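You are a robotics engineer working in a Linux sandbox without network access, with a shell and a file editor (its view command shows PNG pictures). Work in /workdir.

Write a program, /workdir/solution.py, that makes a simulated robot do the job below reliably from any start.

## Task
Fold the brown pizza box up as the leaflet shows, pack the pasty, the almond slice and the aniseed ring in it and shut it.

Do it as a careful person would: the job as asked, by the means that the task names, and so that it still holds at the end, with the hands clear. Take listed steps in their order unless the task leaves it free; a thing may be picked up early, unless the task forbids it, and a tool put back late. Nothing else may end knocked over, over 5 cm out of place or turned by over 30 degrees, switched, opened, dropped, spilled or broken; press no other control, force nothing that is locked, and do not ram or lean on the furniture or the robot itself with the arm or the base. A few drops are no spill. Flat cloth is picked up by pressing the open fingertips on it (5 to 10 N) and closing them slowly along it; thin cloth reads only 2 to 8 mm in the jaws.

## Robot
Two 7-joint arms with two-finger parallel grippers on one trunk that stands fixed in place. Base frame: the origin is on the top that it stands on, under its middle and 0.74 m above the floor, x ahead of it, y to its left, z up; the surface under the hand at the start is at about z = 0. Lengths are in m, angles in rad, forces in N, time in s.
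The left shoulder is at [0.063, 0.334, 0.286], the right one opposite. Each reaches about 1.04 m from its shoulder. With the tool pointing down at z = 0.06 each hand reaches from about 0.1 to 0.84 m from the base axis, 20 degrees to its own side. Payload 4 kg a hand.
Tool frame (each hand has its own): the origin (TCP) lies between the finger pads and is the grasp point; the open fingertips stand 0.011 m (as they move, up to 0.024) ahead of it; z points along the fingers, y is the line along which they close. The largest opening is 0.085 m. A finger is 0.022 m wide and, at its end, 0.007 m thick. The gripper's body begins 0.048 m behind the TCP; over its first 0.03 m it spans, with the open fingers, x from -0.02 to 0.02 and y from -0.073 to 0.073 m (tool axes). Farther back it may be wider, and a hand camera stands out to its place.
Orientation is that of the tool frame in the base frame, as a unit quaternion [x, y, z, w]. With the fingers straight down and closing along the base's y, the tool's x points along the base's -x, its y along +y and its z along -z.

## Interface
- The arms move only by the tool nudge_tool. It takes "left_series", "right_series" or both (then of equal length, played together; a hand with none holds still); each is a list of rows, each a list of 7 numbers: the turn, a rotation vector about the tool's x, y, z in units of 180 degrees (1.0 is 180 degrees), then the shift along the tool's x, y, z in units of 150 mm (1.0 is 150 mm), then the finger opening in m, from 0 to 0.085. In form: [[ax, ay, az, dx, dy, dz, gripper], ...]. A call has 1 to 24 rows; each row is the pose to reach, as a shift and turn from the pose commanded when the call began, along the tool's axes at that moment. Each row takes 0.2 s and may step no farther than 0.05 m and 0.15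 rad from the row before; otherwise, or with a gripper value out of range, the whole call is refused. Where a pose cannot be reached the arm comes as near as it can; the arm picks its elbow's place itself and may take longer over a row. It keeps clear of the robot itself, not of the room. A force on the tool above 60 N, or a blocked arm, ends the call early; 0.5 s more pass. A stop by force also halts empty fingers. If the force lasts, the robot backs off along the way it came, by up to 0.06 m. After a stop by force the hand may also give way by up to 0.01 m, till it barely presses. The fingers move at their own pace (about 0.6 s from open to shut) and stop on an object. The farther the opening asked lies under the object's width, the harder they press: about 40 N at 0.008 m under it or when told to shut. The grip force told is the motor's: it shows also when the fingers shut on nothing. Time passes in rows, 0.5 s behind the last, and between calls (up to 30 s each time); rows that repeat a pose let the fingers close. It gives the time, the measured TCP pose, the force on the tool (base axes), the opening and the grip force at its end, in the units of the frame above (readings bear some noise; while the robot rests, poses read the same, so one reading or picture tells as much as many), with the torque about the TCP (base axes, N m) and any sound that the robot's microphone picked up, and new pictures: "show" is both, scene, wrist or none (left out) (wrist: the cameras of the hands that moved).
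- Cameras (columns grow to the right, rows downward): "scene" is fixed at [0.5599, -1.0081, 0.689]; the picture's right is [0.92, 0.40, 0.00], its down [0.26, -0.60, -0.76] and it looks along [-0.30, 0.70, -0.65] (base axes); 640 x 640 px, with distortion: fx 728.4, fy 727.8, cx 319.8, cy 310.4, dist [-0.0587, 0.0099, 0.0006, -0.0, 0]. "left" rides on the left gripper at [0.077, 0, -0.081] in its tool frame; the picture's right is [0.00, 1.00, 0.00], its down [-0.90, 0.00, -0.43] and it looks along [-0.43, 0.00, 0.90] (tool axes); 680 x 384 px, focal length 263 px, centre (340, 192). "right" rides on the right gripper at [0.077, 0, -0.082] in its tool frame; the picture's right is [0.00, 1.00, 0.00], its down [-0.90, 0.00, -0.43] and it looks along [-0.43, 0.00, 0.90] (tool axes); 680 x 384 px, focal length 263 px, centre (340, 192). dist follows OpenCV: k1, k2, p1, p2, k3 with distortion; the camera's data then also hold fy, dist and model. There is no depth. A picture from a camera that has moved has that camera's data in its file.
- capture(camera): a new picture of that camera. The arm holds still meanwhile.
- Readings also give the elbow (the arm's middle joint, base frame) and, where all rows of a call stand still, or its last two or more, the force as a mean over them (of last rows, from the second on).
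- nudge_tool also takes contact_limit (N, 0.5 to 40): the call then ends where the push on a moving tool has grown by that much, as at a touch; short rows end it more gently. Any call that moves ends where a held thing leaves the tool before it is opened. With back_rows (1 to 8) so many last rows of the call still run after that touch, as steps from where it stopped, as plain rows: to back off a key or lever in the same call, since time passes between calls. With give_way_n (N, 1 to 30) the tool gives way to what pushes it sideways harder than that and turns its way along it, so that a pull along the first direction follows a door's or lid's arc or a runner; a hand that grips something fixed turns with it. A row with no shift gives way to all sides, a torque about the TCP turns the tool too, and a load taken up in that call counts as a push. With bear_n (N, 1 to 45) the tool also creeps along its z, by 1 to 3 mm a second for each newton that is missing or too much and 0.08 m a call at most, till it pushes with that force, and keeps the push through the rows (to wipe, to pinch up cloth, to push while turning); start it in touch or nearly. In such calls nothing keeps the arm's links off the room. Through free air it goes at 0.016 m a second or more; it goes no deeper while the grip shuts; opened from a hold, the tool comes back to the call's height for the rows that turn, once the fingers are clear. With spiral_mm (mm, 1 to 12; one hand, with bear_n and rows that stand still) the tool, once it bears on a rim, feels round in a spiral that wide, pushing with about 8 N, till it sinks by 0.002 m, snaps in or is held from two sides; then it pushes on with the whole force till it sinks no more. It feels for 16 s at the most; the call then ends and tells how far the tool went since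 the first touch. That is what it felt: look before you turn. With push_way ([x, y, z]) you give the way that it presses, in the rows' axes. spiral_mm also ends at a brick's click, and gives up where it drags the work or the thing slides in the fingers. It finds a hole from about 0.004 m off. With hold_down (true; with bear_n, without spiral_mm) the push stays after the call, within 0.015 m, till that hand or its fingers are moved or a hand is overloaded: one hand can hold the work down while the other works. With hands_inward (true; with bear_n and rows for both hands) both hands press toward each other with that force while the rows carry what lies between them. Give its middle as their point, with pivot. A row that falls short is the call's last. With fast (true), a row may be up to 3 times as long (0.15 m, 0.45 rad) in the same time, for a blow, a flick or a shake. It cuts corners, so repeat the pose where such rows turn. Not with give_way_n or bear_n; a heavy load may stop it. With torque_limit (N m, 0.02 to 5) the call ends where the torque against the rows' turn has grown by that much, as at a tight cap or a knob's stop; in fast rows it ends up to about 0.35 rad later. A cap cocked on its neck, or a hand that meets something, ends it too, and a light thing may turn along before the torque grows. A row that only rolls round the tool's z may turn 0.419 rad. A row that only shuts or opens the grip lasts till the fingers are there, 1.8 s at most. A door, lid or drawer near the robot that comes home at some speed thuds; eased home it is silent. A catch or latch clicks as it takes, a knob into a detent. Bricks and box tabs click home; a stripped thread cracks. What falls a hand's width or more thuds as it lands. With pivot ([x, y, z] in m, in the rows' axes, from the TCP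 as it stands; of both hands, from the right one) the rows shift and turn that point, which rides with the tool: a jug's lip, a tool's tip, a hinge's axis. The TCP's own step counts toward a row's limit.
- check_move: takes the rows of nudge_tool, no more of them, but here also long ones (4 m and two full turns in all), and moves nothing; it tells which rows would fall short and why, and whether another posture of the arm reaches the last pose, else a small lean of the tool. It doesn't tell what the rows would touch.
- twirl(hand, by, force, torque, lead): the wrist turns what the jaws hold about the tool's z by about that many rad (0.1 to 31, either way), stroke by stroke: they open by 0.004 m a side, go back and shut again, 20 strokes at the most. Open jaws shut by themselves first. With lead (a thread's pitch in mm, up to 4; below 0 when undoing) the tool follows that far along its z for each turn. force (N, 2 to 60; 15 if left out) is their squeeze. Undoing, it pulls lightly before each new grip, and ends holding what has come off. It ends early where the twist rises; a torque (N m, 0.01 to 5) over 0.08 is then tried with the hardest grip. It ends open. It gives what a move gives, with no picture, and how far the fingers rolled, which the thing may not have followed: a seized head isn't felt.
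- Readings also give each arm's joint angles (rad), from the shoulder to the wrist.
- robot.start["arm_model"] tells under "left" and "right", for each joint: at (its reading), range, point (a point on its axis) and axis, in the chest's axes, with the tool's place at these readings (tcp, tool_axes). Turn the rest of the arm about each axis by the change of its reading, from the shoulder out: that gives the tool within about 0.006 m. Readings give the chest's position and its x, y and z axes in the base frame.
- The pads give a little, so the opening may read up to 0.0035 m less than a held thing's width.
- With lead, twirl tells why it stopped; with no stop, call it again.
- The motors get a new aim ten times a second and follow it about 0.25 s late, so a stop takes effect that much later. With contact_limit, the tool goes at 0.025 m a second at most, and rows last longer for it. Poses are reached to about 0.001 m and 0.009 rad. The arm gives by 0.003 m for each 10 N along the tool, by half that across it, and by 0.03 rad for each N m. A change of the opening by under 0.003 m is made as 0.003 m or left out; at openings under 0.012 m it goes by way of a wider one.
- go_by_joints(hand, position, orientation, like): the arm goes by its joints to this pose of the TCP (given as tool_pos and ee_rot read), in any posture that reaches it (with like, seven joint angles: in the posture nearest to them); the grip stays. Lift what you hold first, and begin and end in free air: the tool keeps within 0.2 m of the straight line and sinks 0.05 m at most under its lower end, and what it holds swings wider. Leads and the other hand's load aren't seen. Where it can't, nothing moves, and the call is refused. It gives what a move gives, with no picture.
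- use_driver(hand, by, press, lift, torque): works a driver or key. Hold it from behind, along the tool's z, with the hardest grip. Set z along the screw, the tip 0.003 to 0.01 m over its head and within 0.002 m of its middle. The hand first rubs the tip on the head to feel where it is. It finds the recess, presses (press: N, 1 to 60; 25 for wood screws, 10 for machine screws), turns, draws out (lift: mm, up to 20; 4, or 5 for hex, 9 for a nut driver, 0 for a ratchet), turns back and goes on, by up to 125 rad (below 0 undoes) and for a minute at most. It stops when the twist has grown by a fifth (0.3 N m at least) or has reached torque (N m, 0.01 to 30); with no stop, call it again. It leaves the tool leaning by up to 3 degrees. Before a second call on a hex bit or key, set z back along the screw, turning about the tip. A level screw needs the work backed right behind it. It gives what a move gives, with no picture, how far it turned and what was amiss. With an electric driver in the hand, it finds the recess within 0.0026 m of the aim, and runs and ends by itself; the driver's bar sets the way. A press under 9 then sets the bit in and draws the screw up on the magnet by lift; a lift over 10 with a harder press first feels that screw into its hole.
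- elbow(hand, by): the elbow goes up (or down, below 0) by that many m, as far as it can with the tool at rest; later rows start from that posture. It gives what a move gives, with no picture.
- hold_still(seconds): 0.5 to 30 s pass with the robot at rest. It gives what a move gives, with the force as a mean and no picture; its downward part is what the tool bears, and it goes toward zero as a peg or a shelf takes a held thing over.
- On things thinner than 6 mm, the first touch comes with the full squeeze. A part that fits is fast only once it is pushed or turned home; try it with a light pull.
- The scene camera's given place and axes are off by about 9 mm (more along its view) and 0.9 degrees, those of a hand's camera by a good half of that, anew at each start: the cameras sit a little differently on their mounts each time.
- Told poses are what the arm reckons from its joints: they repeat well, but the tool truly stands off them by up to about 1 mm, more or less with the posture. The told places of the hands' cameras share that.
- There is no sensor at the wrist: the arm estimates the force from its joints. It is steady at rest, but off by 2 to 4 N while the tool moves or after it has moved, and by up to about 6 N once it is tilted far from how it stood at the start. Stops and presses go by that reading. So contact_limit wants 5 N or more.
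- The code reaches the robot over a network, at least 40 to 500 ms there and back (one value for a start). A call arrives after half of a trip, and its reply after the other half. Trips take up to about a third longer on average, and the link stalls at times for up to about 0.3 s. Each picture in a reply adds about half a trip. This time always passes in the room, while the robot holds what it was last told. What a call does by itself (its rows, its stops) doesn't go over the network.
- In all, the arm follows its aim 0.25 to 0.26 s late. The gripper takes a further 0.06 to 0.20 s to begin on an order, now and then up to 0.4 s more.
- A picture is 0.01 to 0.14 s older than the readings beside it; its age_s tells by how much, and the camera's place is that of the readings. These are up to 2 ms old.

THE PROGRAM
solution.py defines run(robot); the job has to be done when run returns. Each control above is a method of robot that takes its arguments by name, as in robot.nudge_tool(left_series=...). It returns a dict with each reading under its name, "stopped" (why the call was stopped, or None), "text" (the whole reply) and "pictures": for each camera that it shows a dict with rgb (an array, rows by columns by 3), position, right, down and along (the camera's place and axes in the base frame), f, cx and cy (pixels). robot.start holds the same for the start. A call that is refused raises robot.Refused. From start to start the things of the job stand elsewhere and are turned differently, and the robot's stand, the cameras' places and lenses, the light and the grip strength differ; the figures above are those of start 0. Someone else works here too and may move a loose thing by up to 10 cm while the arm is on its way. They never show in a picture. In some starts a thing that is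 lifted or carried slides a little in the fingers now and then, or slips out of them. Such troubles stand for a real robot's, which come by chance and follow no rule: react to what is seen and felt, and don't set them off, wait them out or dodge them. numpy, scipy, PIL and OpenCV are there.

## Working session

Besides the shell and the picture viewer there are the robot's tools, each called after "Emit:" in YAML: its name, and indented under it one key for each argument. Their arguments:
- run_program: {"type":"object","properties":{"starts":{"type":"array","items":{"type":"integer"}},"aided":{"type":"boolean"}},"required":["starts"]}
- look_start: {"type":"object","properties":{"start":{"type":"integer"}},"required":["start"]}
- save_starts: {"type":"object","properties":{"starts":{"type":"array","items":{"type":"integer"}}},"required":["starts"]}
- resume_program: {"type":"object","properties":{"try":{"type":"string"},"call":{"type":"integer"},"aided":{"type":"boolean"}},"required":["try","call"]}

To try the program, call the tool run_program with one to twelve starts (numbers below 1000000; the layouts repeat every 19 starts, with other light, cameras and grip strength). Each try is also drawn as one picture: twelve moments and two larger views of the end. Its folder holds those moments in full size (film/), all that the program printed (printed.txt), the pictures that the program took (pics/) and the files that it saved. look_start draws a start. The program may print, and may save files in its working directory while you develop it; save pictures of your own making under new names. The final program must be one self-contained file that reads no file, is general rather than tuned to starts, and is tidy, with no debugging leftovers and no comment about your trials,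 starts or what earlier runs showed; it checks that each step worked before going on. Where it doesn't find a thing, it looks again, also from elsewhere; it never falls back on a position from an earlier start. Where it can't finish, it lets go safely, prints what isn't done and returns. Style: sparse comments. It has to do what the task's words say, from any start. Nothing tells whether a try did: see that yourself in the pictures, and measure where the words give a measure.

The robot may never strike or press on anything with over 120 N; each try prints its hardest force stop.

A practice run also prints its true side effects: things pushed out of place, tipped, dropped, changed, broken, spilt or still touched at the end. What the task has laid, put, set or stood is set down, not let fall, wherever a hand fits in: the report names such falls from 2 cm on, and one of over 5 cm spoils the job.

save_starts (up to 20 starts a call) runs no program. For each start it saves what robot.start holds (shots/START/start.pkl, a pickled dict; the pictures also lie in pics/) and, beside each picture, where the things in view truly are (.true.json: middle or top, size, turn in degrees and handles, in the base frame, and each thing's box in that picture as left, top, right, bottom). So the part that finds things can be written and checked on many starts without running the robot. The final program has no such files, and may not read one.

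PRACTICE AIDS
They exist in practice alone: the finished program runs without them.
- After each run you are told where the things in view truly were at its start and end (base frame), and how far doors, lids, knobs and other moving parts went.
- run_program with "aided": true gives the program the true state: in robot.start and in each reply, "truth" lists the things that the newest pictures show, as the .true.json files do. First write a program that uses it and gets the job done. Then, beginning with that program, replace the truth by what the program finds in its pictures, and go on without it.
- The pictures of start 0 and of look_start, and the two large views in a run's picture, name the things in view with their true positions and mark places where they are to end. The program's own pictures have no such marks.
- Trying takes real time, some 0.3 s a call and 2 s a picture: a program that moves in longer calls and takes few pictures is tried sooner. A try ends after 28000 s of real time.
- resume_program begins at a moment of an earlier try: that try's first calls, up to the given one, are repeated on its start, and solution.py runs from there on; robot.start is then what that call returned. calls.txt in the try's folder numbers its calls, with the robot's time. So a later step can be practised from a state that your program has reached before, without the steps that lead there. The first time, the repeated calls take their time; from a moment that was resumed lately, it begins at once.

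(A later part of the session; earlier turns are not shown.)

Emit:
resume_program:
  try: "047_start16"
  call: 171
  aided: true

```text
start 16: the program ran to its end; ended at 404 s after 26 calls; force stops 0; side effects: bake box is still touched; picture: runs/048_start16/film.png
truly, at the start (base frame, m): brown pizza box middle [0.189, -0.168, 0.002], turned 20.0 degrees; pasty middle [0.276, -0.525, 0.023], turned -41.0 degrees; brown pizza box inside top [0.188, -0.166, 0.003], turned 20.0 degrees; almond slice middle [0.331, -0.462, 0.023], turned -41.0 degrees; aniseed ring middle [0.386, -0.398, 0.022], turned -41.0 degrees; brown pizza box leaflet middle [0.442, -0.05, 0.133], turned -55.0 degrees; brown pizza box right side middle [0.288, -0.132, 0.002], turned to 0.0 degrees (shut 90.0, open 0.0); brown pizza box right back ear middle [0.25, -0.029, 0.002], turned to 0.0 degrees (shut 90.0, open 0.0); brown pizza box right front ear middle [0.326, -0.237, 0.002], turned to 0.0 degrees (shut 90.0, open 0.0); brown pizza box right lid wing middle [0.205, 0.071, 0.002], turned to 0.0 degrees (shut 90.0, open 0.0); baking board middle [0.331, -0.462, 0.006], turned -41.0 degrees; brown pizza box back wall middle [0.151, -0.064, 0.002], turned to -0.0 degrees (shut 90.0, open 0.0); brown pizza box front wall middle [0.226, -0.272, 0.002], turned to -0.0 degrees (shut 90.0, open 0.0); brown pizza box lid middle [0.115, 0.036, 0.002], turned to 0.0 degrees (shut 90.0, open 0.0); brown pizza box wall top middle [0.234, -0.293, 0.002], turned to 0.0 degrees (shut 90.0, open 0.0); brown pizza box inner wall middle [0.241, -0.314, 0.002], turned to 0.0 degrees (shut 90.0, open 0.0)
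truly, at the end (base frame, m): brown pizza box middle [0.249, -0.168, 0.001], turned 48.0 degrees; pasty middle [0.276, -0.525, 0.023], turned -41.0 degrees; brown pizza box inside top [0.247, -0.167, 0.003], turned 48.0 degrees; almond slice middle [0.331, -0.462, 0.023], turned -41.0 degrees; aniseed ring middle [0.386, -0.398, 0.022], turned -41.0 degrees; brown pizza box left back ear middle [0.138, -0.156, 0.021], turned to 84.7 degrees (shut 90.0, open 0.0); brown pizza box back wall middle [0.166, -0.094, 0.001], turned to 0.3 degrees (shut 90.0, open 0.0); brown pizza box wall top middle [0.348, -0.256, 0.003], turned to -1.5 degrees (shut 90.0, open 0.0); brown pizza box front wall middle [0.331, -0.242, 0.002], turned to 2.0 degrees (shut 90.0, open 0.0); brown pizza box inner wall middle [0.364, -0.271, 0.003], turned to -1.1 degrees (shut 90.0, open 0.0); brown pizza box left side middle [0.191, -0.233, 0.021], turned to 89.2 degrees (shut 90.0, open 0.0); brown pizza box right back ear middle [0.225, -0.059, 0.02], turned to 85.1 degrees (shut 90.0, open 0.0); brown pizza box left front ear middle [0.274, -0.275, 0.021], turned to 85.4 degrees (shut 90.0, open 0.0); brown pizza box right front ear middle [0.358, -0.181, 0.021], turned to 85.5 degrees (shut 90.0, open 0.0); brown pizza box right side middle [0.306, -0.103, 0.021], turned to 89.3 degrees (shut 90.0, open 0.0); brown pizza box lid middle [0.087, -0.024, 0.002], turned to -0.2 degrees (shut 90.0, open 0.0)
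truly, parts that move: brown pizza box right side turns from 90 (shut) to 0 (open) degrees: 0 at the start, 0 to 158.4 on the way, 89.3 at the end; brown pizza box right back ear turns from 90 (shut) to 0 (open) degrees: 0 at the start, -71.6 to 146.7 on the way, 85.1 at the end; brown pizza box right front ear turns from 90 (shut) to 0 (open) degrees: 0 at the start, -71.7 to 147.5 on the way, 85.5 at the end; brown pizza box right lid wing turns from 90 (shut) to 0 (open) degrees: 0 at the start, 0 to 0.1 on the way, 0.1 at the end; brown pizza box back wall turns from 90 (shut) to 0 (open) degrees: -0 at the start, -0.2 to 0.3 on the way, 0.3 at the end; brown pizza box front wall turns from 90 (shut) to 0 (open) degrees: -0 at the start, -0 to 15.7 on the way, 2 at the end; brown pizza box lid turns from 90 (shut) to 0 (open) degrees: 0 at the start, -0.3 to 0.1 on the way, -0.2 at the end; brown pizza box wall top turns from 90 (shut) to 0 (open) degrees: 0 at the start, -1.5 to 13 on the way, -1.5 at the end
```

```bash
cd /workdir && cut -c1-220 runs/048*/trace.txt; grep -c REFUSED runs/047_start16/trace.txt
```

```text
#171 0s RESUME
#171 0s STEP roll in the front wall r:at[   0. -181.] tilt15@-90 cam0 l:at[-12.  43.] tilt38@120 cam120
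#182 393s [   0. -181.   65.] [0. 0. 0.] lead[-0.1  0.3  0.1] [   0.2 -158.9   66.8] F [-0.2 -0.7  1.6] g44.7/0 iw=0 wt=0 fw=0
#183 394s [   0. -180.    8.] [0. 0. 0.] lead[ 0.2  0.5 -0.2] [  -0.2 -158.1   10.1] F [-0.1 -1.3  2.2] g44.7/0 iw=0 wt=0 fw=0 [-0.1 8N]
#184 395s [   0. -179.    0.] [ 0.  0. -7.] lead[ 0.2  0.3 -2.8] [  -1.  -156.1    2.1] F [-2.   0.5  8.1] g45.2/1 iw=0 wt=0 fw=0
#185 396s [   0. -178.    0.] [ 0.  0. -1.] lead[ 0.5 -0.3 -0.4] [  -0.7 -155.1    2.1] F [-0.1  0.9  1.8] g44.7/0 iw=0 wt=0 fw=0
#186 396s [   0. -174.    0.] [ 0.  0. -1.] lead[-0.6  0.8 -0.6] [   0.5 -152.2    2.4] F [ 0.4 -3.6  4. ] g45.2/1 iw=0 wt=0 fw=0
#187 397s [   0.  -171.5    0. ] [ 0.  5. -1.] lead[-0.4  1.8 -0.9] [  -0.6 -147.7    2.3] F [ 0.5 -4.9  4.3] g45.5/2 iw=0 wt=0 fw=0 [1.8 8N]
#188 398s [   0.  -171.5    0. ] [0. 9. 0.] lead[-1.1  3.9 -1. ] [  -0.6 -147.4    2.6] F [ 0.7 -8.2  3.9] g46.1/3 iw=0 wt=0 fw=0
#189 399s [   0.  -171.5    5. ] [ 0.  9. -0.] lead[-1.1  5.3 -0.5] [  -0.6 -147.1    7.2] F [ -0.9 -10.1   2.3] g46.4/5 iw=1 wt=2 fw=2
#190 400s [   0.  -170.3   14.5] [0.  9.1 0.1] lead[-1.2  4.7 -0.5] [  -0.6 -145.4   16.7] F [-1.2 -9.5  2.4] g46.4/4 iw=5 wt=5 fw=6
#191 401s [   0.  -166.4   27.6] [ 0.   9.1 -0.2] lead[-1.2  4.2 -1.4] [  -0.6 -140.8   30.4] F [ 0.8 -8.3  2. ] g46.1/4 iw=9 wt=10 fw=11
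#192 402s [   0.  -162.    37.7] [ 0.   9.  -1.5] lead[-1.2  3.9 -0.4] [  -0.6 -136.3   39.1] F [ 0.4 -8.   3. ] g46.1/3 iw=11 wt=13 fw=16
#193 402s [   0.  -155.5   48.3] [ 0.   8.7 -2.9] lead[ 0.3 -0.2 -0.1] [  -2.2 -125.5   48.8] F [ 1.  -2.7  0.2] g44.7/0 iw=-1 wt=-2 fw=2
#194 403s [   0.  -146.4   58.7] [ 0.   8.  -4.4] lead[ 0.1 -0.6 -0.2] [  -2.1 -116.4   58.8] F [-0.3  0.9  1.4] g44.7/0 iw=-1 wt=-2 fw=2
#194 403s   EXC in attempt Done()
0
```

```bash
cd /workdir; ls; wc -l src/*.py
```

```text
dev
pics
rooms
runs
shots
solution.py
src
start0
   87 src/10_base.py
  150 src/20_arm.py
  126 src/30_box.py
  277 src/40_moves.py
  107 src/45_steps.py
  307 src/50_plan.py
  255 src/60_see.py
  150 src/70_rig.py
  278 src/80_job.py
 1737 total
```

```bash
cd /workdir; cat src/10_base.py src/20_arm.py
```

```text
"""Folds the pizza box, packs the three pastries into it and shuts it.

Lengths are in mm, angles in degrees (joints in rad), forces in N; poses are 4 x 4 matrices.
The box's frame lies on the table under the middle of its floor, with y toward the lid.
"""
import contextlib
import itertools
import re
from collections import namedtuple
from functools import cache, partial

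import cv2
import numpy as np
from scipy import ndimage, optimize, sparse, spatial
from scipy.spatial.transform import Rotation

X, Y, Z = np.eye(3)


class Failed(Exception):
    """A step could not be carried out."""


# ---------------------------------------------------------------- geometry

def cos(angle):
    return np.cos(np.radians(angle))


def sin(angle):
    return np.sin(np.radians(angle))


def ray(angle):
    return np.array([cos(angle), sin(angle)])


def norm(vectors):
    return np.linalg.norm(vectors, axis=-1)


def wrap(angle, half=180):
    return (angle + half) % (2 * half) - half


def turn(axis, angle):
    cross = np.cross(np.eye(3), axis)
    angle = np.asarray(angle)[..., None, None]
    return np.eye(3) + sin(angle) * cross + (1 - cos(angle)) * (cross @ cross)


def pose_of(position, axes):
    pose = np.zeros(np.broadcast_shapes(np.shape(position)[:-1], axes.shape[:-2]) + (4, 4))
    pose[..., :3, :3], pose[..., :3, 3], pose[..., 3, 3] = axes, position, 1
    return pose


def on_table(place):
    """The pose of a place (x, y, yaw)."""
    place = np.asarray(place, float)
    return pose_of(place * [1, 1, 0], turn(Z, place[..., 2]))


def seen_from(origin, place):
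    """A place in the frame of another."""
    return (place - origin) @ turn(Z, origin[2])


def carried(pose, points):
    return points @ np.swapaxes(pose[..., :3, :3], -1, -2) + pose[..., None, :3, 3]


def shifted(pose, by):
    return pose_of(pose[..., :3, 3] + by, pose[..., :3, :3])


def down(camera_side, tilt=0, toward=0):
    """Tool axes with the fingers down, the wrist tilted toward a heading."""
    upright = turn(Z, camera_side) @ np.diag([1.0, -1.0, -1.0])
    return turn([-sin(toward), cos(toward), 0], tilt) @ upright


def tip_length(gap):
    """How far the fingertips stand ahead of the TCP."""
    return np.sqrt(57.5 ** 2 - (gap / 2 - 5.5) ** 2) - 33


# ---------------------------------------------------------------- arms

UPPER_ARM, FOREARM, HAND = 420.8, 314.3, 309.5
CAMERA = np.array([77, 0, -81.5])
JOINT_SIGNS = {'left': (-1, 1, 1, 1, 1, 1, 1), 'right': (1, 1, -1, 1, -1, 1, -1)}
JOINT_GIVE = np.array([0.8, 1, 1.2, 0.8, 2, 2.8, 2]) / 1000  # rad for each N m
LONGEST_LEAD = 31  # an arm that lags its aim by much more counts as blocked


class Arm:
    """One arm's kinematics and what it was last told."""

    def __init__(self, name, start):
        points = (np.array(start['arm_model'][name]['point']) + start['chest position']) * 1000
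        self.name = name
        self.shoulder = np.array([*points[0, :2], points[1, 2]])
        self.signs = np.array(JOINT_SIGNS[name])
        self.read(start)
        self.aim, self.gap = self.pose, min(self.opening, 85)
        heading = np.degrees(np.arctan2(*(self.pose[:2, 3] - self.shoulder[:2])[::-1]))
        self.rest = self.posture(pose_of((*self.shoulder[:2] + 330 * ray(heading), 370), down(heading)))[0]

    def read(self, reply):
        axes = Rotation.from_quat(reply[self.name + '_ee_rot']).as_matrix()
        self.pose = pose_of(np.array(reply[self.name + '_tool_pos']) * 1000, axes)
        self.joints = self.signs * reply[self.name + '_joint angles']
        self.force = np.array(reply[self.name + '_ft_force'])
        self.opening = reply[self.name + '_finger_gap'] * 1000
        self.squeeze = reply[self.name + '_finger_force']

    def links(self, joints):
        """Elbow, wrist, tool pose and joint axes."""
        frames, frame = [], np.eye(3)
        for i in range(7):
            frame = frame @ turn((Z, Y)[i % 2], np.degrees(joints[..., i]))
            frames.append(frame)
        elbow = self.shoulder + UPPER_ARM * frames[1][..., 2]
        wrist = elbow + FOREARM * frames[3][..., 2]
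        tool = pose_of(wrist + HAND * frame[..., 2], frame * [-1, -1, 1])
        return elbow, wrist, tool, [f[..., 2 - i % 2] for i, f in enumerate(frames)]

    def posture(self, pose, like=None):
        """Elbow-up joints for a pose, and the room that they leave."""
        wrist = pose[..., :3, 3] - HAND * pose[..., :3, 2] - self.shoulder
        span = norm(wrist)
        heading = np.arctan2(wrist[..., 1], wrist[..., 0])
        bend = np.arccos(np.clip((span ** 2 - UPPER_ARM ** 2 - FOREARM ** 2)
                                 / (2 * UPPER_ARM * FOREARM), -1, 1))
        lift = (np.arctan2(norm(wrist[..., :2]), wrist[..., 2])
                - np.arctan2(FOREARM * np.sin(bend), UPPER_ARM + FOREARM * np.cos(bend)))
        forearm = turn(Z, np.degrees(heading)) @ turn(Y, np.degrees(lift + bend))
        rest = np.swapaxes(forearm, -1, -2) @ (pose[..., :3, :3] * [-1, -1, 1])
        swing = wrap(np.arctan2(rest[..., 1, 2], rest[..., 0, 2]), np.pi / 2)
        twist = np.arctan2(rest[..., 1, 0] - rest[..., 0, 1], rest[..., 0, 0] + rest[..., 1, 1])
        if like is None:
            flip = abs(wrap(twist - swing, np.pi)) > np.pi - abs(swing)
            swing = wrap(swing + np.pi * flip, np.pi)
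            roll = wrap(twist - swing, np.pi)
        else:
            swing = like[..., 4] + wrap(swing - like[..., 4], np.pi / 2)
            roll = like[..., 6] + wrap(twist - swing - like[..., 6], np.pi)
        nod = np.arctan2(rest[..., 0, 2] * np.cos(swing) + rest[..., 1, 2] * np.sin(swing),
                         rest[..., 2, 2])
        joints = np.stack([heading, lift, 0 * lift, bend, swing, nod, roll], -1)
        return joints, joint_room(joints)

    def jacobian(self, joints):
        """The tool's pose and its motion by joint, in m and rad."""
        elbow, wrist, tool, axes = self.links(joints)
        levers = (tool[:3, 3] - [self.shoulder, self.shoulder, elbow, elbow, wrist, wrist, wrist]) / 1000
        return tool, np.hstack([np.cross(axes, levers), axes]).T

    def follow(self, joints, poses):
        """The joints that the arm takes on its way through some poses."""
        passed = []
        for pose in poses:
            for _ in range(30):
                tool, jacobian = self.jacobian(joints)
                miss = np.r_[(pose - tool)[:3, 3] / 1000,
                             Rotation.from_matrix(pose[:3, :3] @ tool[:3, :3].T).as_rotvec()]
                change = jacobian.T @ np.linalg.solve(jacobian @ jacobian.T + 1e-4 * np.eye(6), miss)
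                joints = joints + change / max(1, norm(change) / 0.1)
                if norm(change) < 0.03:
                    break
            passed.append(joints)
        return np.array(passed)

    def loaded(self, pose, force, at):
        """The pose to ask for so that the springy arm stands at pose and pushes at a point."""
        jacobian, along = self.jacobian(self.joints)[1], pose[:3, 2]
        wrench = np.r_[force, np.cross(at - pose[:3, 3], force) / 1000]
        give = jacobian @ (JOINT_GIVE * (jacobian.T @ wrench))
        flange = 0.004 * (wrench[3:] + np.cross(0.14 * along, force))
        shift = 1000 * give[:3] + 0.28 * along * (along @ force) + np.cross(flange, 140 * along)
        part = LONGEST_LEAD / max(LONGEST_LEAD, norm(shift))
        twist = Rotation.from_rotvec(part * (give[3:] + 0.0116 * wrench[3:] + flange))
        return pose_of(pose[:3, 3] + part * shift, twist.as_matrix() @ pose[:3, :3])

    def balls(self, joints, gap):
        """Centres and radii of balls that cover the arm and its hand."""
        elbow, wrist, tool, _ = self.links(joints)
        centres, radii = hand_balls(tool, gap)
        limbs = ([elbow + (wrist - elbow) * part for part in (0, 0.2, 0.4, 0.6, 0.8)]
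                 + [elbow + (self.shoulder - elbow) * part for part in (0.15, 0.3, 0.45, 0.6)])
        return (np.concatenate([centres, np.stack(limbs, -2)], -2),
                np.r_[radii, 68, 52, 46, 42, 48, 56, 52, 50, 50])


def joint_room(joints):
    """Roughly how many mm the tool can go before a joint reaches its end."""
    ends = np.array([2.95, 2.1, 2.95, 2.52, 2.95, 1.97, 2.95])
    room = ((ends - abs(joints)) * [150, 300, 150, 310, 150, 200, 150]).min(-1)
    return np.minimum(room, 90 * (joints[..., 3] * abs(joints[..., 3]) - 0.07))


def hand_balls(tool, gap):
    balls = [(0, 0, 68, 20), (0, 0, 104, 40), (-36, 0, 101, 25), (81, 0, 98, 22),
             (0, 0, 150, 42), (0, 0, 200, 40), (0, 0, 255, 44), (0, 0, HAND, 56)]
    for s in (-1, 1):
        balls += [(0, s * gap / 2, 12 - tip_length(gap), 12), (0, s * gap / 2, 8, 13),
                  (0, s * (16 + 0.45 * gap), 30, 15), (0, s * (32 + 0.25 * gap), 47, 16),
                  (0, s * (42 + 0.12 * gap), 68, 21), (50, s * 22, 150, 30)]
    balls = np.array(balls)
    return carried(tool, balls[:, :3] * [1, 1, -1]), balls[:, 3]


Solid = namedtuple('Solid', 'pose half radius', defaults=[0])
ROBOT_BODY = [
    *(Solid(pose_of((60, y, 150), np.eye(3)), (0, 0, 150), 54) for y in (-330, 330)),
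    *(Solid(pose_of((60, y, 286), np.eye(3)), (0, 0, 0), 70) for y in (-330, 330)),
    Solid(pose_of((0, 0, 25), np.eye(3)), (0, 0, 25), 49),
    Solid(pose_of((-25, 0, 80), np.eye(3)), (92, 30, 22)),
    Solid(pose_of((-90, 0, 430), turn(Y, -14.5)), (0, 0, 360), 20)]


def clearance(centres, radii, solids):
    """The least distance between balls and rounded boxes."""
    least = np.full(centres.shape[:-2], np.inf)
    for solid in solids:
        outside = abs((centres - solid.pose[:3, 3]) @ solid.pose[:3, :3]) - solid.half
        distance = norm(np.maximum(outside, 0)) + np.minimum(outside.max(-1), 0)
        least = np.minimum(least, (distance - solid.radius - radii).min(-1))
    return least


def apart(balls, others):
    distance = norm(balls[0][..., :, None, :] - others[0][..., None, :, :])
    return (distance - balls[1][:, None] - others[1]).min((-1, -2))
```

```bash
cd /workdir; cat src/30_box.py src/40_moves.py
```

```text
# ---------------------------------------------------------------- the things

CARD = 2.8
HALF_WIDTH, HALF_DEPTH, WALL, RIM, LID, FLAP = 86.5, 91.5, 38.2, 6.8, 173.0, 29.0
Panel = namedtuple('Panel', 'parent hinge outward outline')


def cut_panels():
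    """The flat blank: each panel's parent, a point of its crease, its way out and its outline."""
    def mirrored(*half):
        return np.array([*half, *((-x, y) for x, y in half[::-1])], float)

    panels = {
        'floor': Panel(None, None, None, mirrored((86.5, -91.5), (86.5, 91.5))),
        'front wall': Panel('floor', -91.5 * Y, -Y, mirrored((86.5, -129.7), (86.5, -91.5))),
        'rim': Panel('front wall', -129.7 * Y, -Y, mirrored((83, -136.5), (83, -129.7))),
        'inner wall': Panel('rim', -136.5 * Y, -Y, mirrored((81, -171.5), (83, -136.5))),
        'back wall': Panel('floor', 91.5 * Y, Y, mirrored((86.5, 91.5), (86.5, 129.7))),
        'lid': Panel('back wall', 129.7 * Y, Y, mirrored((82, 129.7), (82, 302.7))),
        'flap': Panel('lid', 302.7 * Y, Y, mirrored((77, 302.7), (65, 331.5)))}
    for s, side in ((1, 'right'), (-1, 'left')):
        def outline(*points):
            return (np.array(points, float) * [s, 1])[::s]

        panels[side + ' side'] = Panel('floor', s * 86.5 * X, s * X, outline(
            (86.5, -88.2), (123.5, -88.2), (123.5, 88.2), (86.5, 88.2)))
        panels[side + ' front ear'] = Panel(side + ' side', -88.2 * Y, -Y, outline(
            (89, -136), (112, -136), (122, -118), (122, -88.2), (89, -88.2)))
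        panels[side + ' back ear'] = Panel(side + ' side', 88.2 * Y, Y, outline(
            (89, 88.2), (122, 88.2), (122, 113), (112, 133), (89, 133)))
        panels[side + ' wing'] = Panel('lid', s * 82 * X, s * X, outline(
            (82, 134.5), (94, 141), (103, 152), (111, 168), (111, 284), (82, 296)))
        panels[side + ' tab'] = Panel('inner wall', -171.5 * Y, -Y, outline(
            (32, -174.3), (63, -174.3), (64.5, -171.5), (30.5, -171.5)))
    return panels


PANELS = cut_panels()


def panel_poses(folds):
    poses = {'floor': np.eye(4)}
    for name, panel in list(PANELS.items())[1:]:
        axes = turn(np.cross(panel.outward, Z), folds.get(name, 0))
        hinge = panel.hinge + CARD / 2 * Z
        poses[name] = poses[panel.parent] @ pose_of(hinge - axes @ hinge, axes)
    return poses


def prism(outline, height):
    return np.array([(x, y, z) for z in (0, height) for x, y in outline])


def box_corners(folds):
    """The corners of each panel in the box's frame."""
    return {name: carried(pose, prism(PANELS[name].outline, CARD))
            for name, pose in panel_poses(folds).items()}


def box_solids(folds):
    solids = []
    for name, pose in panel_poses(folds).items():
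        corners = prism(PANELS[name].outline, CARD)
        low, high = corners.min(0), corners.max(0)
        solids.append(Solid(pose @ pose_of((low + high) / 2, np.eye(3)), (high - low) / 2))
    return solids


def box_edges(folds):
    """Points along the edges of all panels."""
    points = []
    for corners in box_corners(folds).values():
        ring = corners[len(corners) // 2:]
        for a, b in zip(ring, np.roll(ring, 1, 0)):
            points += list(np.linspace(a, b, int(norm(b - a) / 25) + 1, endpoint=False))
    return np.array(points)


def solid_corners(solid, margin):
    signs = np.array(list(itertools.product((-1, 1), repeat=3)))
    return carried(solid.pose, signs * np.add(solid.half, solid.radius + margin))


def board_solid(place):
    """The board with what lies on it."""
    return Solid(shifted(on_table(place), 17 * Z), (57.5, 130, 17))


def leaflet_solid(place):
    """The leaning leaflet and the space behind it."""
    face = on_table(place) @ pose_of((0, -96, 0), turn(X, -27))
    return Solid(face @ pose_of((0, 100, 148), np.eye(3)), (210, 100, 150))


def rectangle(x, y, z, spacing):
    """Points round a rectangle with these half lengths."""
    ring = np.array([(x, y, z), (-x, y, z), (-x, -y, z), (x, -y, z)], float)
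    return np.vstack([np.linspace(a, b, int(norm(b - a) / spacing) + 1, endpoint=False)
                      for a, b in zip(ring, np.roll(ring, 1, 0))])


def pasty_outline(margin):
    arc = ray(np.linspace(10, 170, 15)).T * (42 + margin, 37 + margin) - (0, 18.5)
    return np.c_[np.vstack([arc, np.linspace((-38, -18.5 - margin), (38, -18.5 - margin), 11)]), np.full(26, 7)]


def slice_outline(margin):
    return rectangle(35 + margin, 19 + margin, 22, 9)


def ring_outline(margin):
    return np.c_[(26 + margin) * ray(np.arange(0, 360, 15)).T, np.full(24, 11)]


class Food(namedtuple('Food', 'name outline colour turns slot')):
    """A pastry, with the turns at which it can be gripped and its own spot in the box."""

    def width(self, angle):
        return np.ptp(self.outline(0)[:, :2] @ ray(angle + 90))


FOODS = [Food('pasty', pasty_outline, 'crust', (0, 180), (0, 42)),
         Food('almond slice', slice_outline, 'icing', (0, 90, 180, 270), (-35, -33)),
         Food('aniseed ring', ring_outline, 'crust', range(0, 360, 45), (39, -29))]


# ---------------------------------------------------------------- moves, in the box's frame

Way = namedtuple('Way', 'pose gap force at pause check', defaults=[np.zeros(3), np.zeros(3), 0, None])
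Move = namedtuple('Move', 'ways merit')
EASY = 24


def touch(at, axes, gap=0, spot=(0, 0), force=(0, 0, 0), pause=0):
    """A waypoint: a spot of the fingertips is at a point and pushes there with a force."""
    at = np.array(at, float)
    pose = pose_of(at - axes @ [*spot, tip_length(gap)], axes)
    return Way(pose, gap, np.array(force, float), at, pause)


def felt(way):
    """The waypoints that follow are shifted to where this touch truly is."""
    return way._replace(check='touch')


def enforced(way):
    """The waypoints that follow make up for what the hand falls short here."""
    return way._replace(check='place')


def squeezed(way):
    """The fingers shut here for as long as the card gives."""
    return way._replace(check='grip', gap=0)


def moved(way, frame):
    return way._replace(pose=frame @ way.pose, force=frame[:3, :3] @ way.force,
                        at=carried(frame, way.at[None])[0])


def corner(axes, toward, thickness=7):
    """The spot of the shut fingers that stands out farthest in a direction."""
    return np.sign(np.round(toward @ axes[:, :2], 3)) * [11, thickness]


def pad(axes, side, distance):
    """The lowest spot of a fingertip at a distance from the hand's middle."""
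    return corner(axes, -Z)[0], np.sign(side @ axes[:, 1]) * distance


def hold(at, axes, force):
    spot = corner(axes, -Z)
    return ([touch((*at, z), axes, 0, spot) for z in (75, 9)]
            + [touch((*at, 2.5), axes, 0, spot, part * force) for part in (0, 0.3, 0.65, 1)])


def holds(middle, spread, force):
    return [Move(hold(middle + spread * ray(toward), down(toward + roll, tilt, toward), force), EASY)
            for toward in range(0, 360, 30) for tilt in (20, 38) for roll in (180, 0, 90, -90)]


def crease(name, width, along, roll, lean, top, last_push, pause):
    """Lifts a panel by its edge and bends it past upright, since it springs back."""
    outward = PANELS[name].outward
    heading = np.degrees(np.arctan2(outward[1], outward[0]))
    hinge = PANELS[name].hinge + along * abs(np.cross(Z, outward))
    clear = 105 if PANELS[name].parent == 'lid' else 65

    def finger(where, force=(0, 0), tilt=5, pause=0):
        axes = down(heading + roll, tilt, heading) @ turn(Y, lean)
        return touch(hinge + where[0] * outward + where[1] * Z, axes, 60, pad(axes, outward, 30),
                     force[0] * outward + force[1] * Z, pause)

    def lifting(angle, pause=0):
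        force = -15 * ray(angle) + min(210 / width, 0.45 * angle) * ray(angle + 90)
        return finger(width * ray(angle) + (0, 0.3), force, pause=pause)

    def pushing(angle):
        return finger((width * cos(angle) + 1.4 * sin(angle), max(0.5, width * (sin(angle) - 0.25))),
                      (-7.5, 0))

    def bending(angle, push, pause=0):
        return finger((width - 8) * ray(angle) + 1.4 * ray(angle - 90) + (0, 1.4),
                      push * ray(angle + 90), 0, pause)

    return [finger((width + 10, clear)), finger((width + 8, 8)), felt(finger((width + 7, 0), (0, -7))),
            finger((width + 6, 0), (0, -1)), finger((width + 1, 0), (0, -1)), finger((width, 0), (-7, -1)),
            *[felt(finger((width, 0), (-15, 0)))] * 2,
            *map(lifting, (4, 10, 18, 28, 40)), lifting(50, 1),
            finger((width, 21)), finger((width + 9, 10)), finger((width + 7, 0.5)),
            *map(pushing, (15, 30, 44, 56, 70, 85)),
            *(bending(angle, 8.5) for angle in range(95, top - 10, 13)),
            bending(top - 6, (8.5 + last_push) / 2), enforced(bending(top, last_push)),
            bending(top, last_push, pause), bending(top - 15, 4), bending(min(110, top - 20), 2),
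            finger((20, 28), tilt=0), finger((20, clear), tilt=0)]


def creases(name, width, spots, *bend):
    return [Move(crease(name, width, along, roll, lean, *bend), EASY - 0.7 * abs(lean))
            for lean in (0, 12, -12, 24, -24) for along in spots for roll in (90, -90)]


def tuck_ear(side, end, axes):
    """The shut fingers swing an ear of an upright side inward."""
    fingers = np.array([(x, y, -z) for z in range(0, 36, 5) for x in (-11, 11)
                        for y in np.array([-1, 1]) * min(12, 7 + z / 2)]) @ axes.T
    height = 10 - fingers[:, 2].min()
    fingers = fingers[fingers[:, 2] + height < 36]

    def swung(angle, outside=0, above=0, pause=0):
        along = np.array([-side * sin(angle), end * cos(angle), 0])
        ahead = np.array([-side * cos(angle), -end * sin(angle), 0])
        at = (side * (HALF_WIDTH + outside), end * 88.2, height + above)
        return touch(at + 30 * along - (1.4 + (fingers @ ahead).max()) * ahead, axes, pause=pause)

    return [swung(0, 36, 50), swung(0, 36), *map(swung, range(0, 150, 21)), swung(150, pause=5),
            swung(110), swung(80), swung(70, 0, 50)]


def ear_tucks(side, end):
    leans = [(0, 0)] + [(tilt, toward) for tilt in (12, 25) for toward in range(0, 360, 45)]
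    return [Move(tuck_ear(side, end, down(roll, tilt, toward)), EASY - 0.3 * tilt)
            for tilt, toward in leans for roll in (90, -90, 0, 180)]


def front_point(wall, roll, length):
    """A point on the outside of the inner wall, as distance to the front and height."""
    rim = min(max(roll / 2, roll - 11), np.interp(roll, [150, 180], [97, 90]))
    return ((HALF_DEPTH, 1.4) + WALL * ray(wall) + RIM * ray(wall + rim)
            + length * ray(wall + roll) + 1.4 * ray(wall + roll - 90))


def roll_front(along, camera_side, lean):
    """Raises the front wall and rolls the inner wall over the ears, down to its slots."""
    def finger(where, distance, gap, tilt, force=(0, 0), pause=0):
        axes = down(camera_side, tilt, -90) @ turn(Y, lean)
        return touch((along, -where[0], where[1]), axes, gap, pad(axes, Y, distance),
                     (0, -force[0], force[1]), pause)

    def outer(where, force=(0, 0)):
        return finger(where, -22.5, 45, 5, force)

    def lifting(wall, roll, push, lift):
        return outer(front_point(wall, roll, 35) + (0, 0.2), lift * ray(wall + 90) - push * ray(wall))

    def knuckle(where, gap=0, force=(0, 0)):
        return finger(where, gap / 2 + 7, gap, 15, force)

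    def bending(roll, gap=0):
        where = front_point(92, roll, np.interp(roll, [20, 70], [22, 29]))
        return knuckle(where, gap, 6 * ray(182 + roll))

    def pinching(roll, outer_pad=93):
        where, tilt = front_point(90, roll, 23.5), np.interp(roll, [110, 180], [15, 0])
        gap = (outer_pad - where[0]) / cos(tilt)
        return finger(where, gap / 2, gap, tilt, (0, -8 * sin(roll)))

    def astride(height, gap, pause=0):
        return finger((93, height), -gap / 2, gap, 0, pause=pause)

    return [outer((181, 65)), outer((180, 8)), felt(outer((179, 0), (0, -7))), outer((178, 0), (0, -1)),
            outer((174, 0), (0, -1)), outer((171.5, 0), (-5, -1)), felt(outer((171.5, 0), (-9, 0))),
            lifting(2, 3, 9, 0.3), lifting(6, 9, 9, 1),
            *(lifting(wall, 19, 9, 1.5) for wall in (11, 19, 28, 38, 48, 58, 66)),
            lifting(52, 10, 5, 0.7), lifting(36, 2, 0, 0), outer((170, 48)), outer((185, 70)),
            knuckle((182, 66)), knuckle((178, 30)),
            *(knuckle(front_point(wall, roll, 36.5) + (2, -15), 0, 2.5 * ray(wall + 90))
              for wall, roll in ((32, 2), (44, 5), (56, 8), (68, 10), (80, 10), (90, 12))),
            *map(bending, (22, 34, 46, 58)), *(bending(70, gap) for gap in range(0, 37, 4)),
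            pinching(80, 100), pinching(90, 97), pinching(100, 94), *map(pinching, (110, 125, 140, 150)),
            astride(14, 24, 0.2), astride(11, 28, 0.4), astride(5, 28, 0.4), astride(5, 22),
            squeezed(astride(5, 15, 2)), finger((87, 6), 0, 30, 0, pause=0.6),
            finger((98, 8), 0, 60, 0, pause=0.6), finger((98, 80), 0, 60, 0)]


def press_rim(axes):
    """Pushes the rolled wall down until its tabs click into the floor."""
    spot = corner(axes, -Z) / 2
    return [touch((0, -86.5, z), axes, 0, spot, -push * Z, pause) for z, push, pause in (
        (75, 0, 0), (46, 0, 0), (41, 5, 0.5), (41, 12, 0.3), (41, 20, 0.3), (41, 30, 1),
        (41, 15, 0), (41, 0, 0), (100, 0, 0))]


def lid_point(wall, lid, length, inward=0):
    """A point of the lid, at a length from its crease and some way toward its inner face."""
    return np.array([0, *((HALF_DEPTH, 1.4) + WALL * ray(wall) + length * ray(wall + lid)
                          + inward * ray(wall + lid + 90))])


def prise_lid(along, camera_side, lean):
    """Lifts the flat lid by its edge, so that it stays far enough up for the fingers."""
    axes = down(camera_side, 5, 90) @ turn(Y, lean)

    def finger(y, z, force=(0, 0)):
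        return touch((along, y, z), axes, 50, pad(axes, Y, 25), (0, *force))

    def lifting(wall, lid, push=7, pause=0):
        _, y, z = lid_point(wall, lid, LID + FLAP)
        return finger(y, z - 1.4, ray(wall + lid + 90) - push * ray(wall + lid))._replace(pause=pause)

    return [finger(344, 65), finger(342, 8), felt(finger(340, 0, (0, -7))), finger(339, 0, (0, -1)),
            finger(333, 0, (0, -1)), felt(finger(331.7, 0, (-7, 0))),
            *(lifting(*folds) for folds in ((1, 1), (3, 3), (6, 6), (10, 12), (12, 20), (12, 28),
                                            (12, 34, 7, 2), (9, 25), (5, 18), (1, 13), (1, 12, 0))),
            finger(340, 45), finger(340, 110)]


def raise_lid(wall, lid, end, camera_side, lean, pause):
    """Stands the lid up by its end, then pushes the back wall upright from behind."""
    def tilted(tilt):
        return turn(X, -tilt) @ turn(Y, lean) @ down(camera_side)

    def lifting(wall, lid, push=0, beyond=0, above=0):
        axes = tilted(np.interp(wall + lid, [30, 80], [20, 44]))
        at = lid_point(wall, lid, end, -1.4) + 22 * axes[:, 2] + (0, beyond, above)
        return touch(at, axes, 0, corner(axes, -Y, 12), (0, *-push * ray(wall + lid)))

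    def behind(wall, lid, length, push=0, pause=0):
        axes = tilted(44)
        return touch(lid_point(wall, lid, length, -1.4), axes, 0, corner(axes, -Y),
                     (0, *push * ray(wall + 100)), pause)

    return [lifting(wall, lid, 0, 20, 50), lifting(wall, lid, 0, 20), lifting(wall, lid, 2),
            *(lifting(*folds) for folds in np.linspace((wall, lid, 3), (12, 62, 0), 8)[1:]),
            behind(8, 77, end - 25), behind(6, 79, 90), behind(8, 72, 25),
            behind(20, 66, 22, 3), behind(35, 58, 20, 5), behind(50, 52, 20, 5), behind(65, 48, 20, 5),
            behind(78, 46, 20, 5), behind(93, 44, 20, 6, pause),
            behind(70, 40, 20), behind(50, 35, 20), behind(30, 30, 20), behind(10, 35, 50),
            touch((0, 270, 150), tilted(25))]


def lay_back(wall, lid, axes):
    """Presses the raised lid down to the table again."""
    def pressing(part, length=178, above=1.4, pause=0):
        return touch(lid_point(wall * part, lid * part, length, above), axes, 0, corner(axes, Y),
                     pause=pause)

    return [pressing(1, 240, 25), pressing(1, 178, 25), *map(pressing, (1, 0.8, 0.6, 0.4, 0.2)),
            pressing(0.1, pause=2), pressing(0.3), pressing(0.3, 178, 60)]


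def carry_lid(side, wall, lid, wing, camera_side, tilt):
    """One hand's half of bringing the lid forward with its wings pressed in."""
    def on_wing(wall, lid, wing, push=0, outside=0, above=0):
        axes = (turn(X, tilt + np.interp(wall + lid, [95, 122], [0, 30])) @ turn(Y, 16 * side)
                @ down(camera_side))
        at = lid_point(wall, lid, 141, 24 * sin(wing)) + (side * (83.4 + 28 * cos(wing) + outside), 0, above)
        return touch(at, axes, 0, corner(axes, -side * X), -side * push * X)

    return [on_wing(wall, lid, wing, 0, 25, 60), on_wing(wall, lid, wing, 0, 20),
            *(on_wing(wall, lid, *tuck) for tuck in np.linspace((wing, 0), (92, 7), 6)),
            *(on_wing(*folds, 92, 7) for folds in np.linspace((wall, lid), (58, 37), 5)[1:]),
            *(on_wing(*folds, 92, 7) for folds in ((67, 42), (76, 46), (83, 50), (90, 55), (90, 60))),
            on_wing(90, 60, 90, 4), on_wing(90, 60, 85, 0, 3), on_wing(90, 60, 85, 0, 25, 20)]


def press_lid(axes):
    def pressing(lid, push=0, pause=0):
        return touch(lid_point(90, lid, 128, -1.4), axes, 0, corner(axes, -Z), -push * Z, pause)

    return [touch((0, -5, 165), axes), *map(pressing, (55, 65, 75, 82)), pressing(90, 2),
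            pressing(90, 10, 7), pressing(90), pressing(80), touch((0, -30, 150), axes)]


def carry_food(start, via, end, twist, lean, level, width, gap):
    """Down to a pastry, easing any close neighbour aside, and low over the wall; in the base frame."""
    def hand(at, height, gap=width, pause=0):
        return touch((*at[:2], height + 11 * sin(abs(lean))), down(at[2]) @ turn(Y, lean), gap, pause=pause)

    via, end = np.r_[via[:2], start[2] + 0.7 * twist], np.r_[end[:2], start[2] + twist]
    clear = max(gap, width + 12)
    return [hand(start, 75, gap), hand(start, level + 28, gap), hand(start, level + 15, gap),
            hand(start, level + 15, min(85, width + 30), 0.4), hand(start, level + 17, clear, 0.4),
            hand(start, level + 3)._replace(gap=clear),
            *(hand(at, 51) for at in [*np.linspace(start, via, 7), (via + end) / 2, end]),
            hand(end, CARD + 4), hand(end, 75)]


def grip_wall(at, axes):
    spot = corner(axes, -Z)[0], 0
    return [touch((*at, 70), axes, 24, spot), touch((*at, 16), axes, 24, spot)]
```

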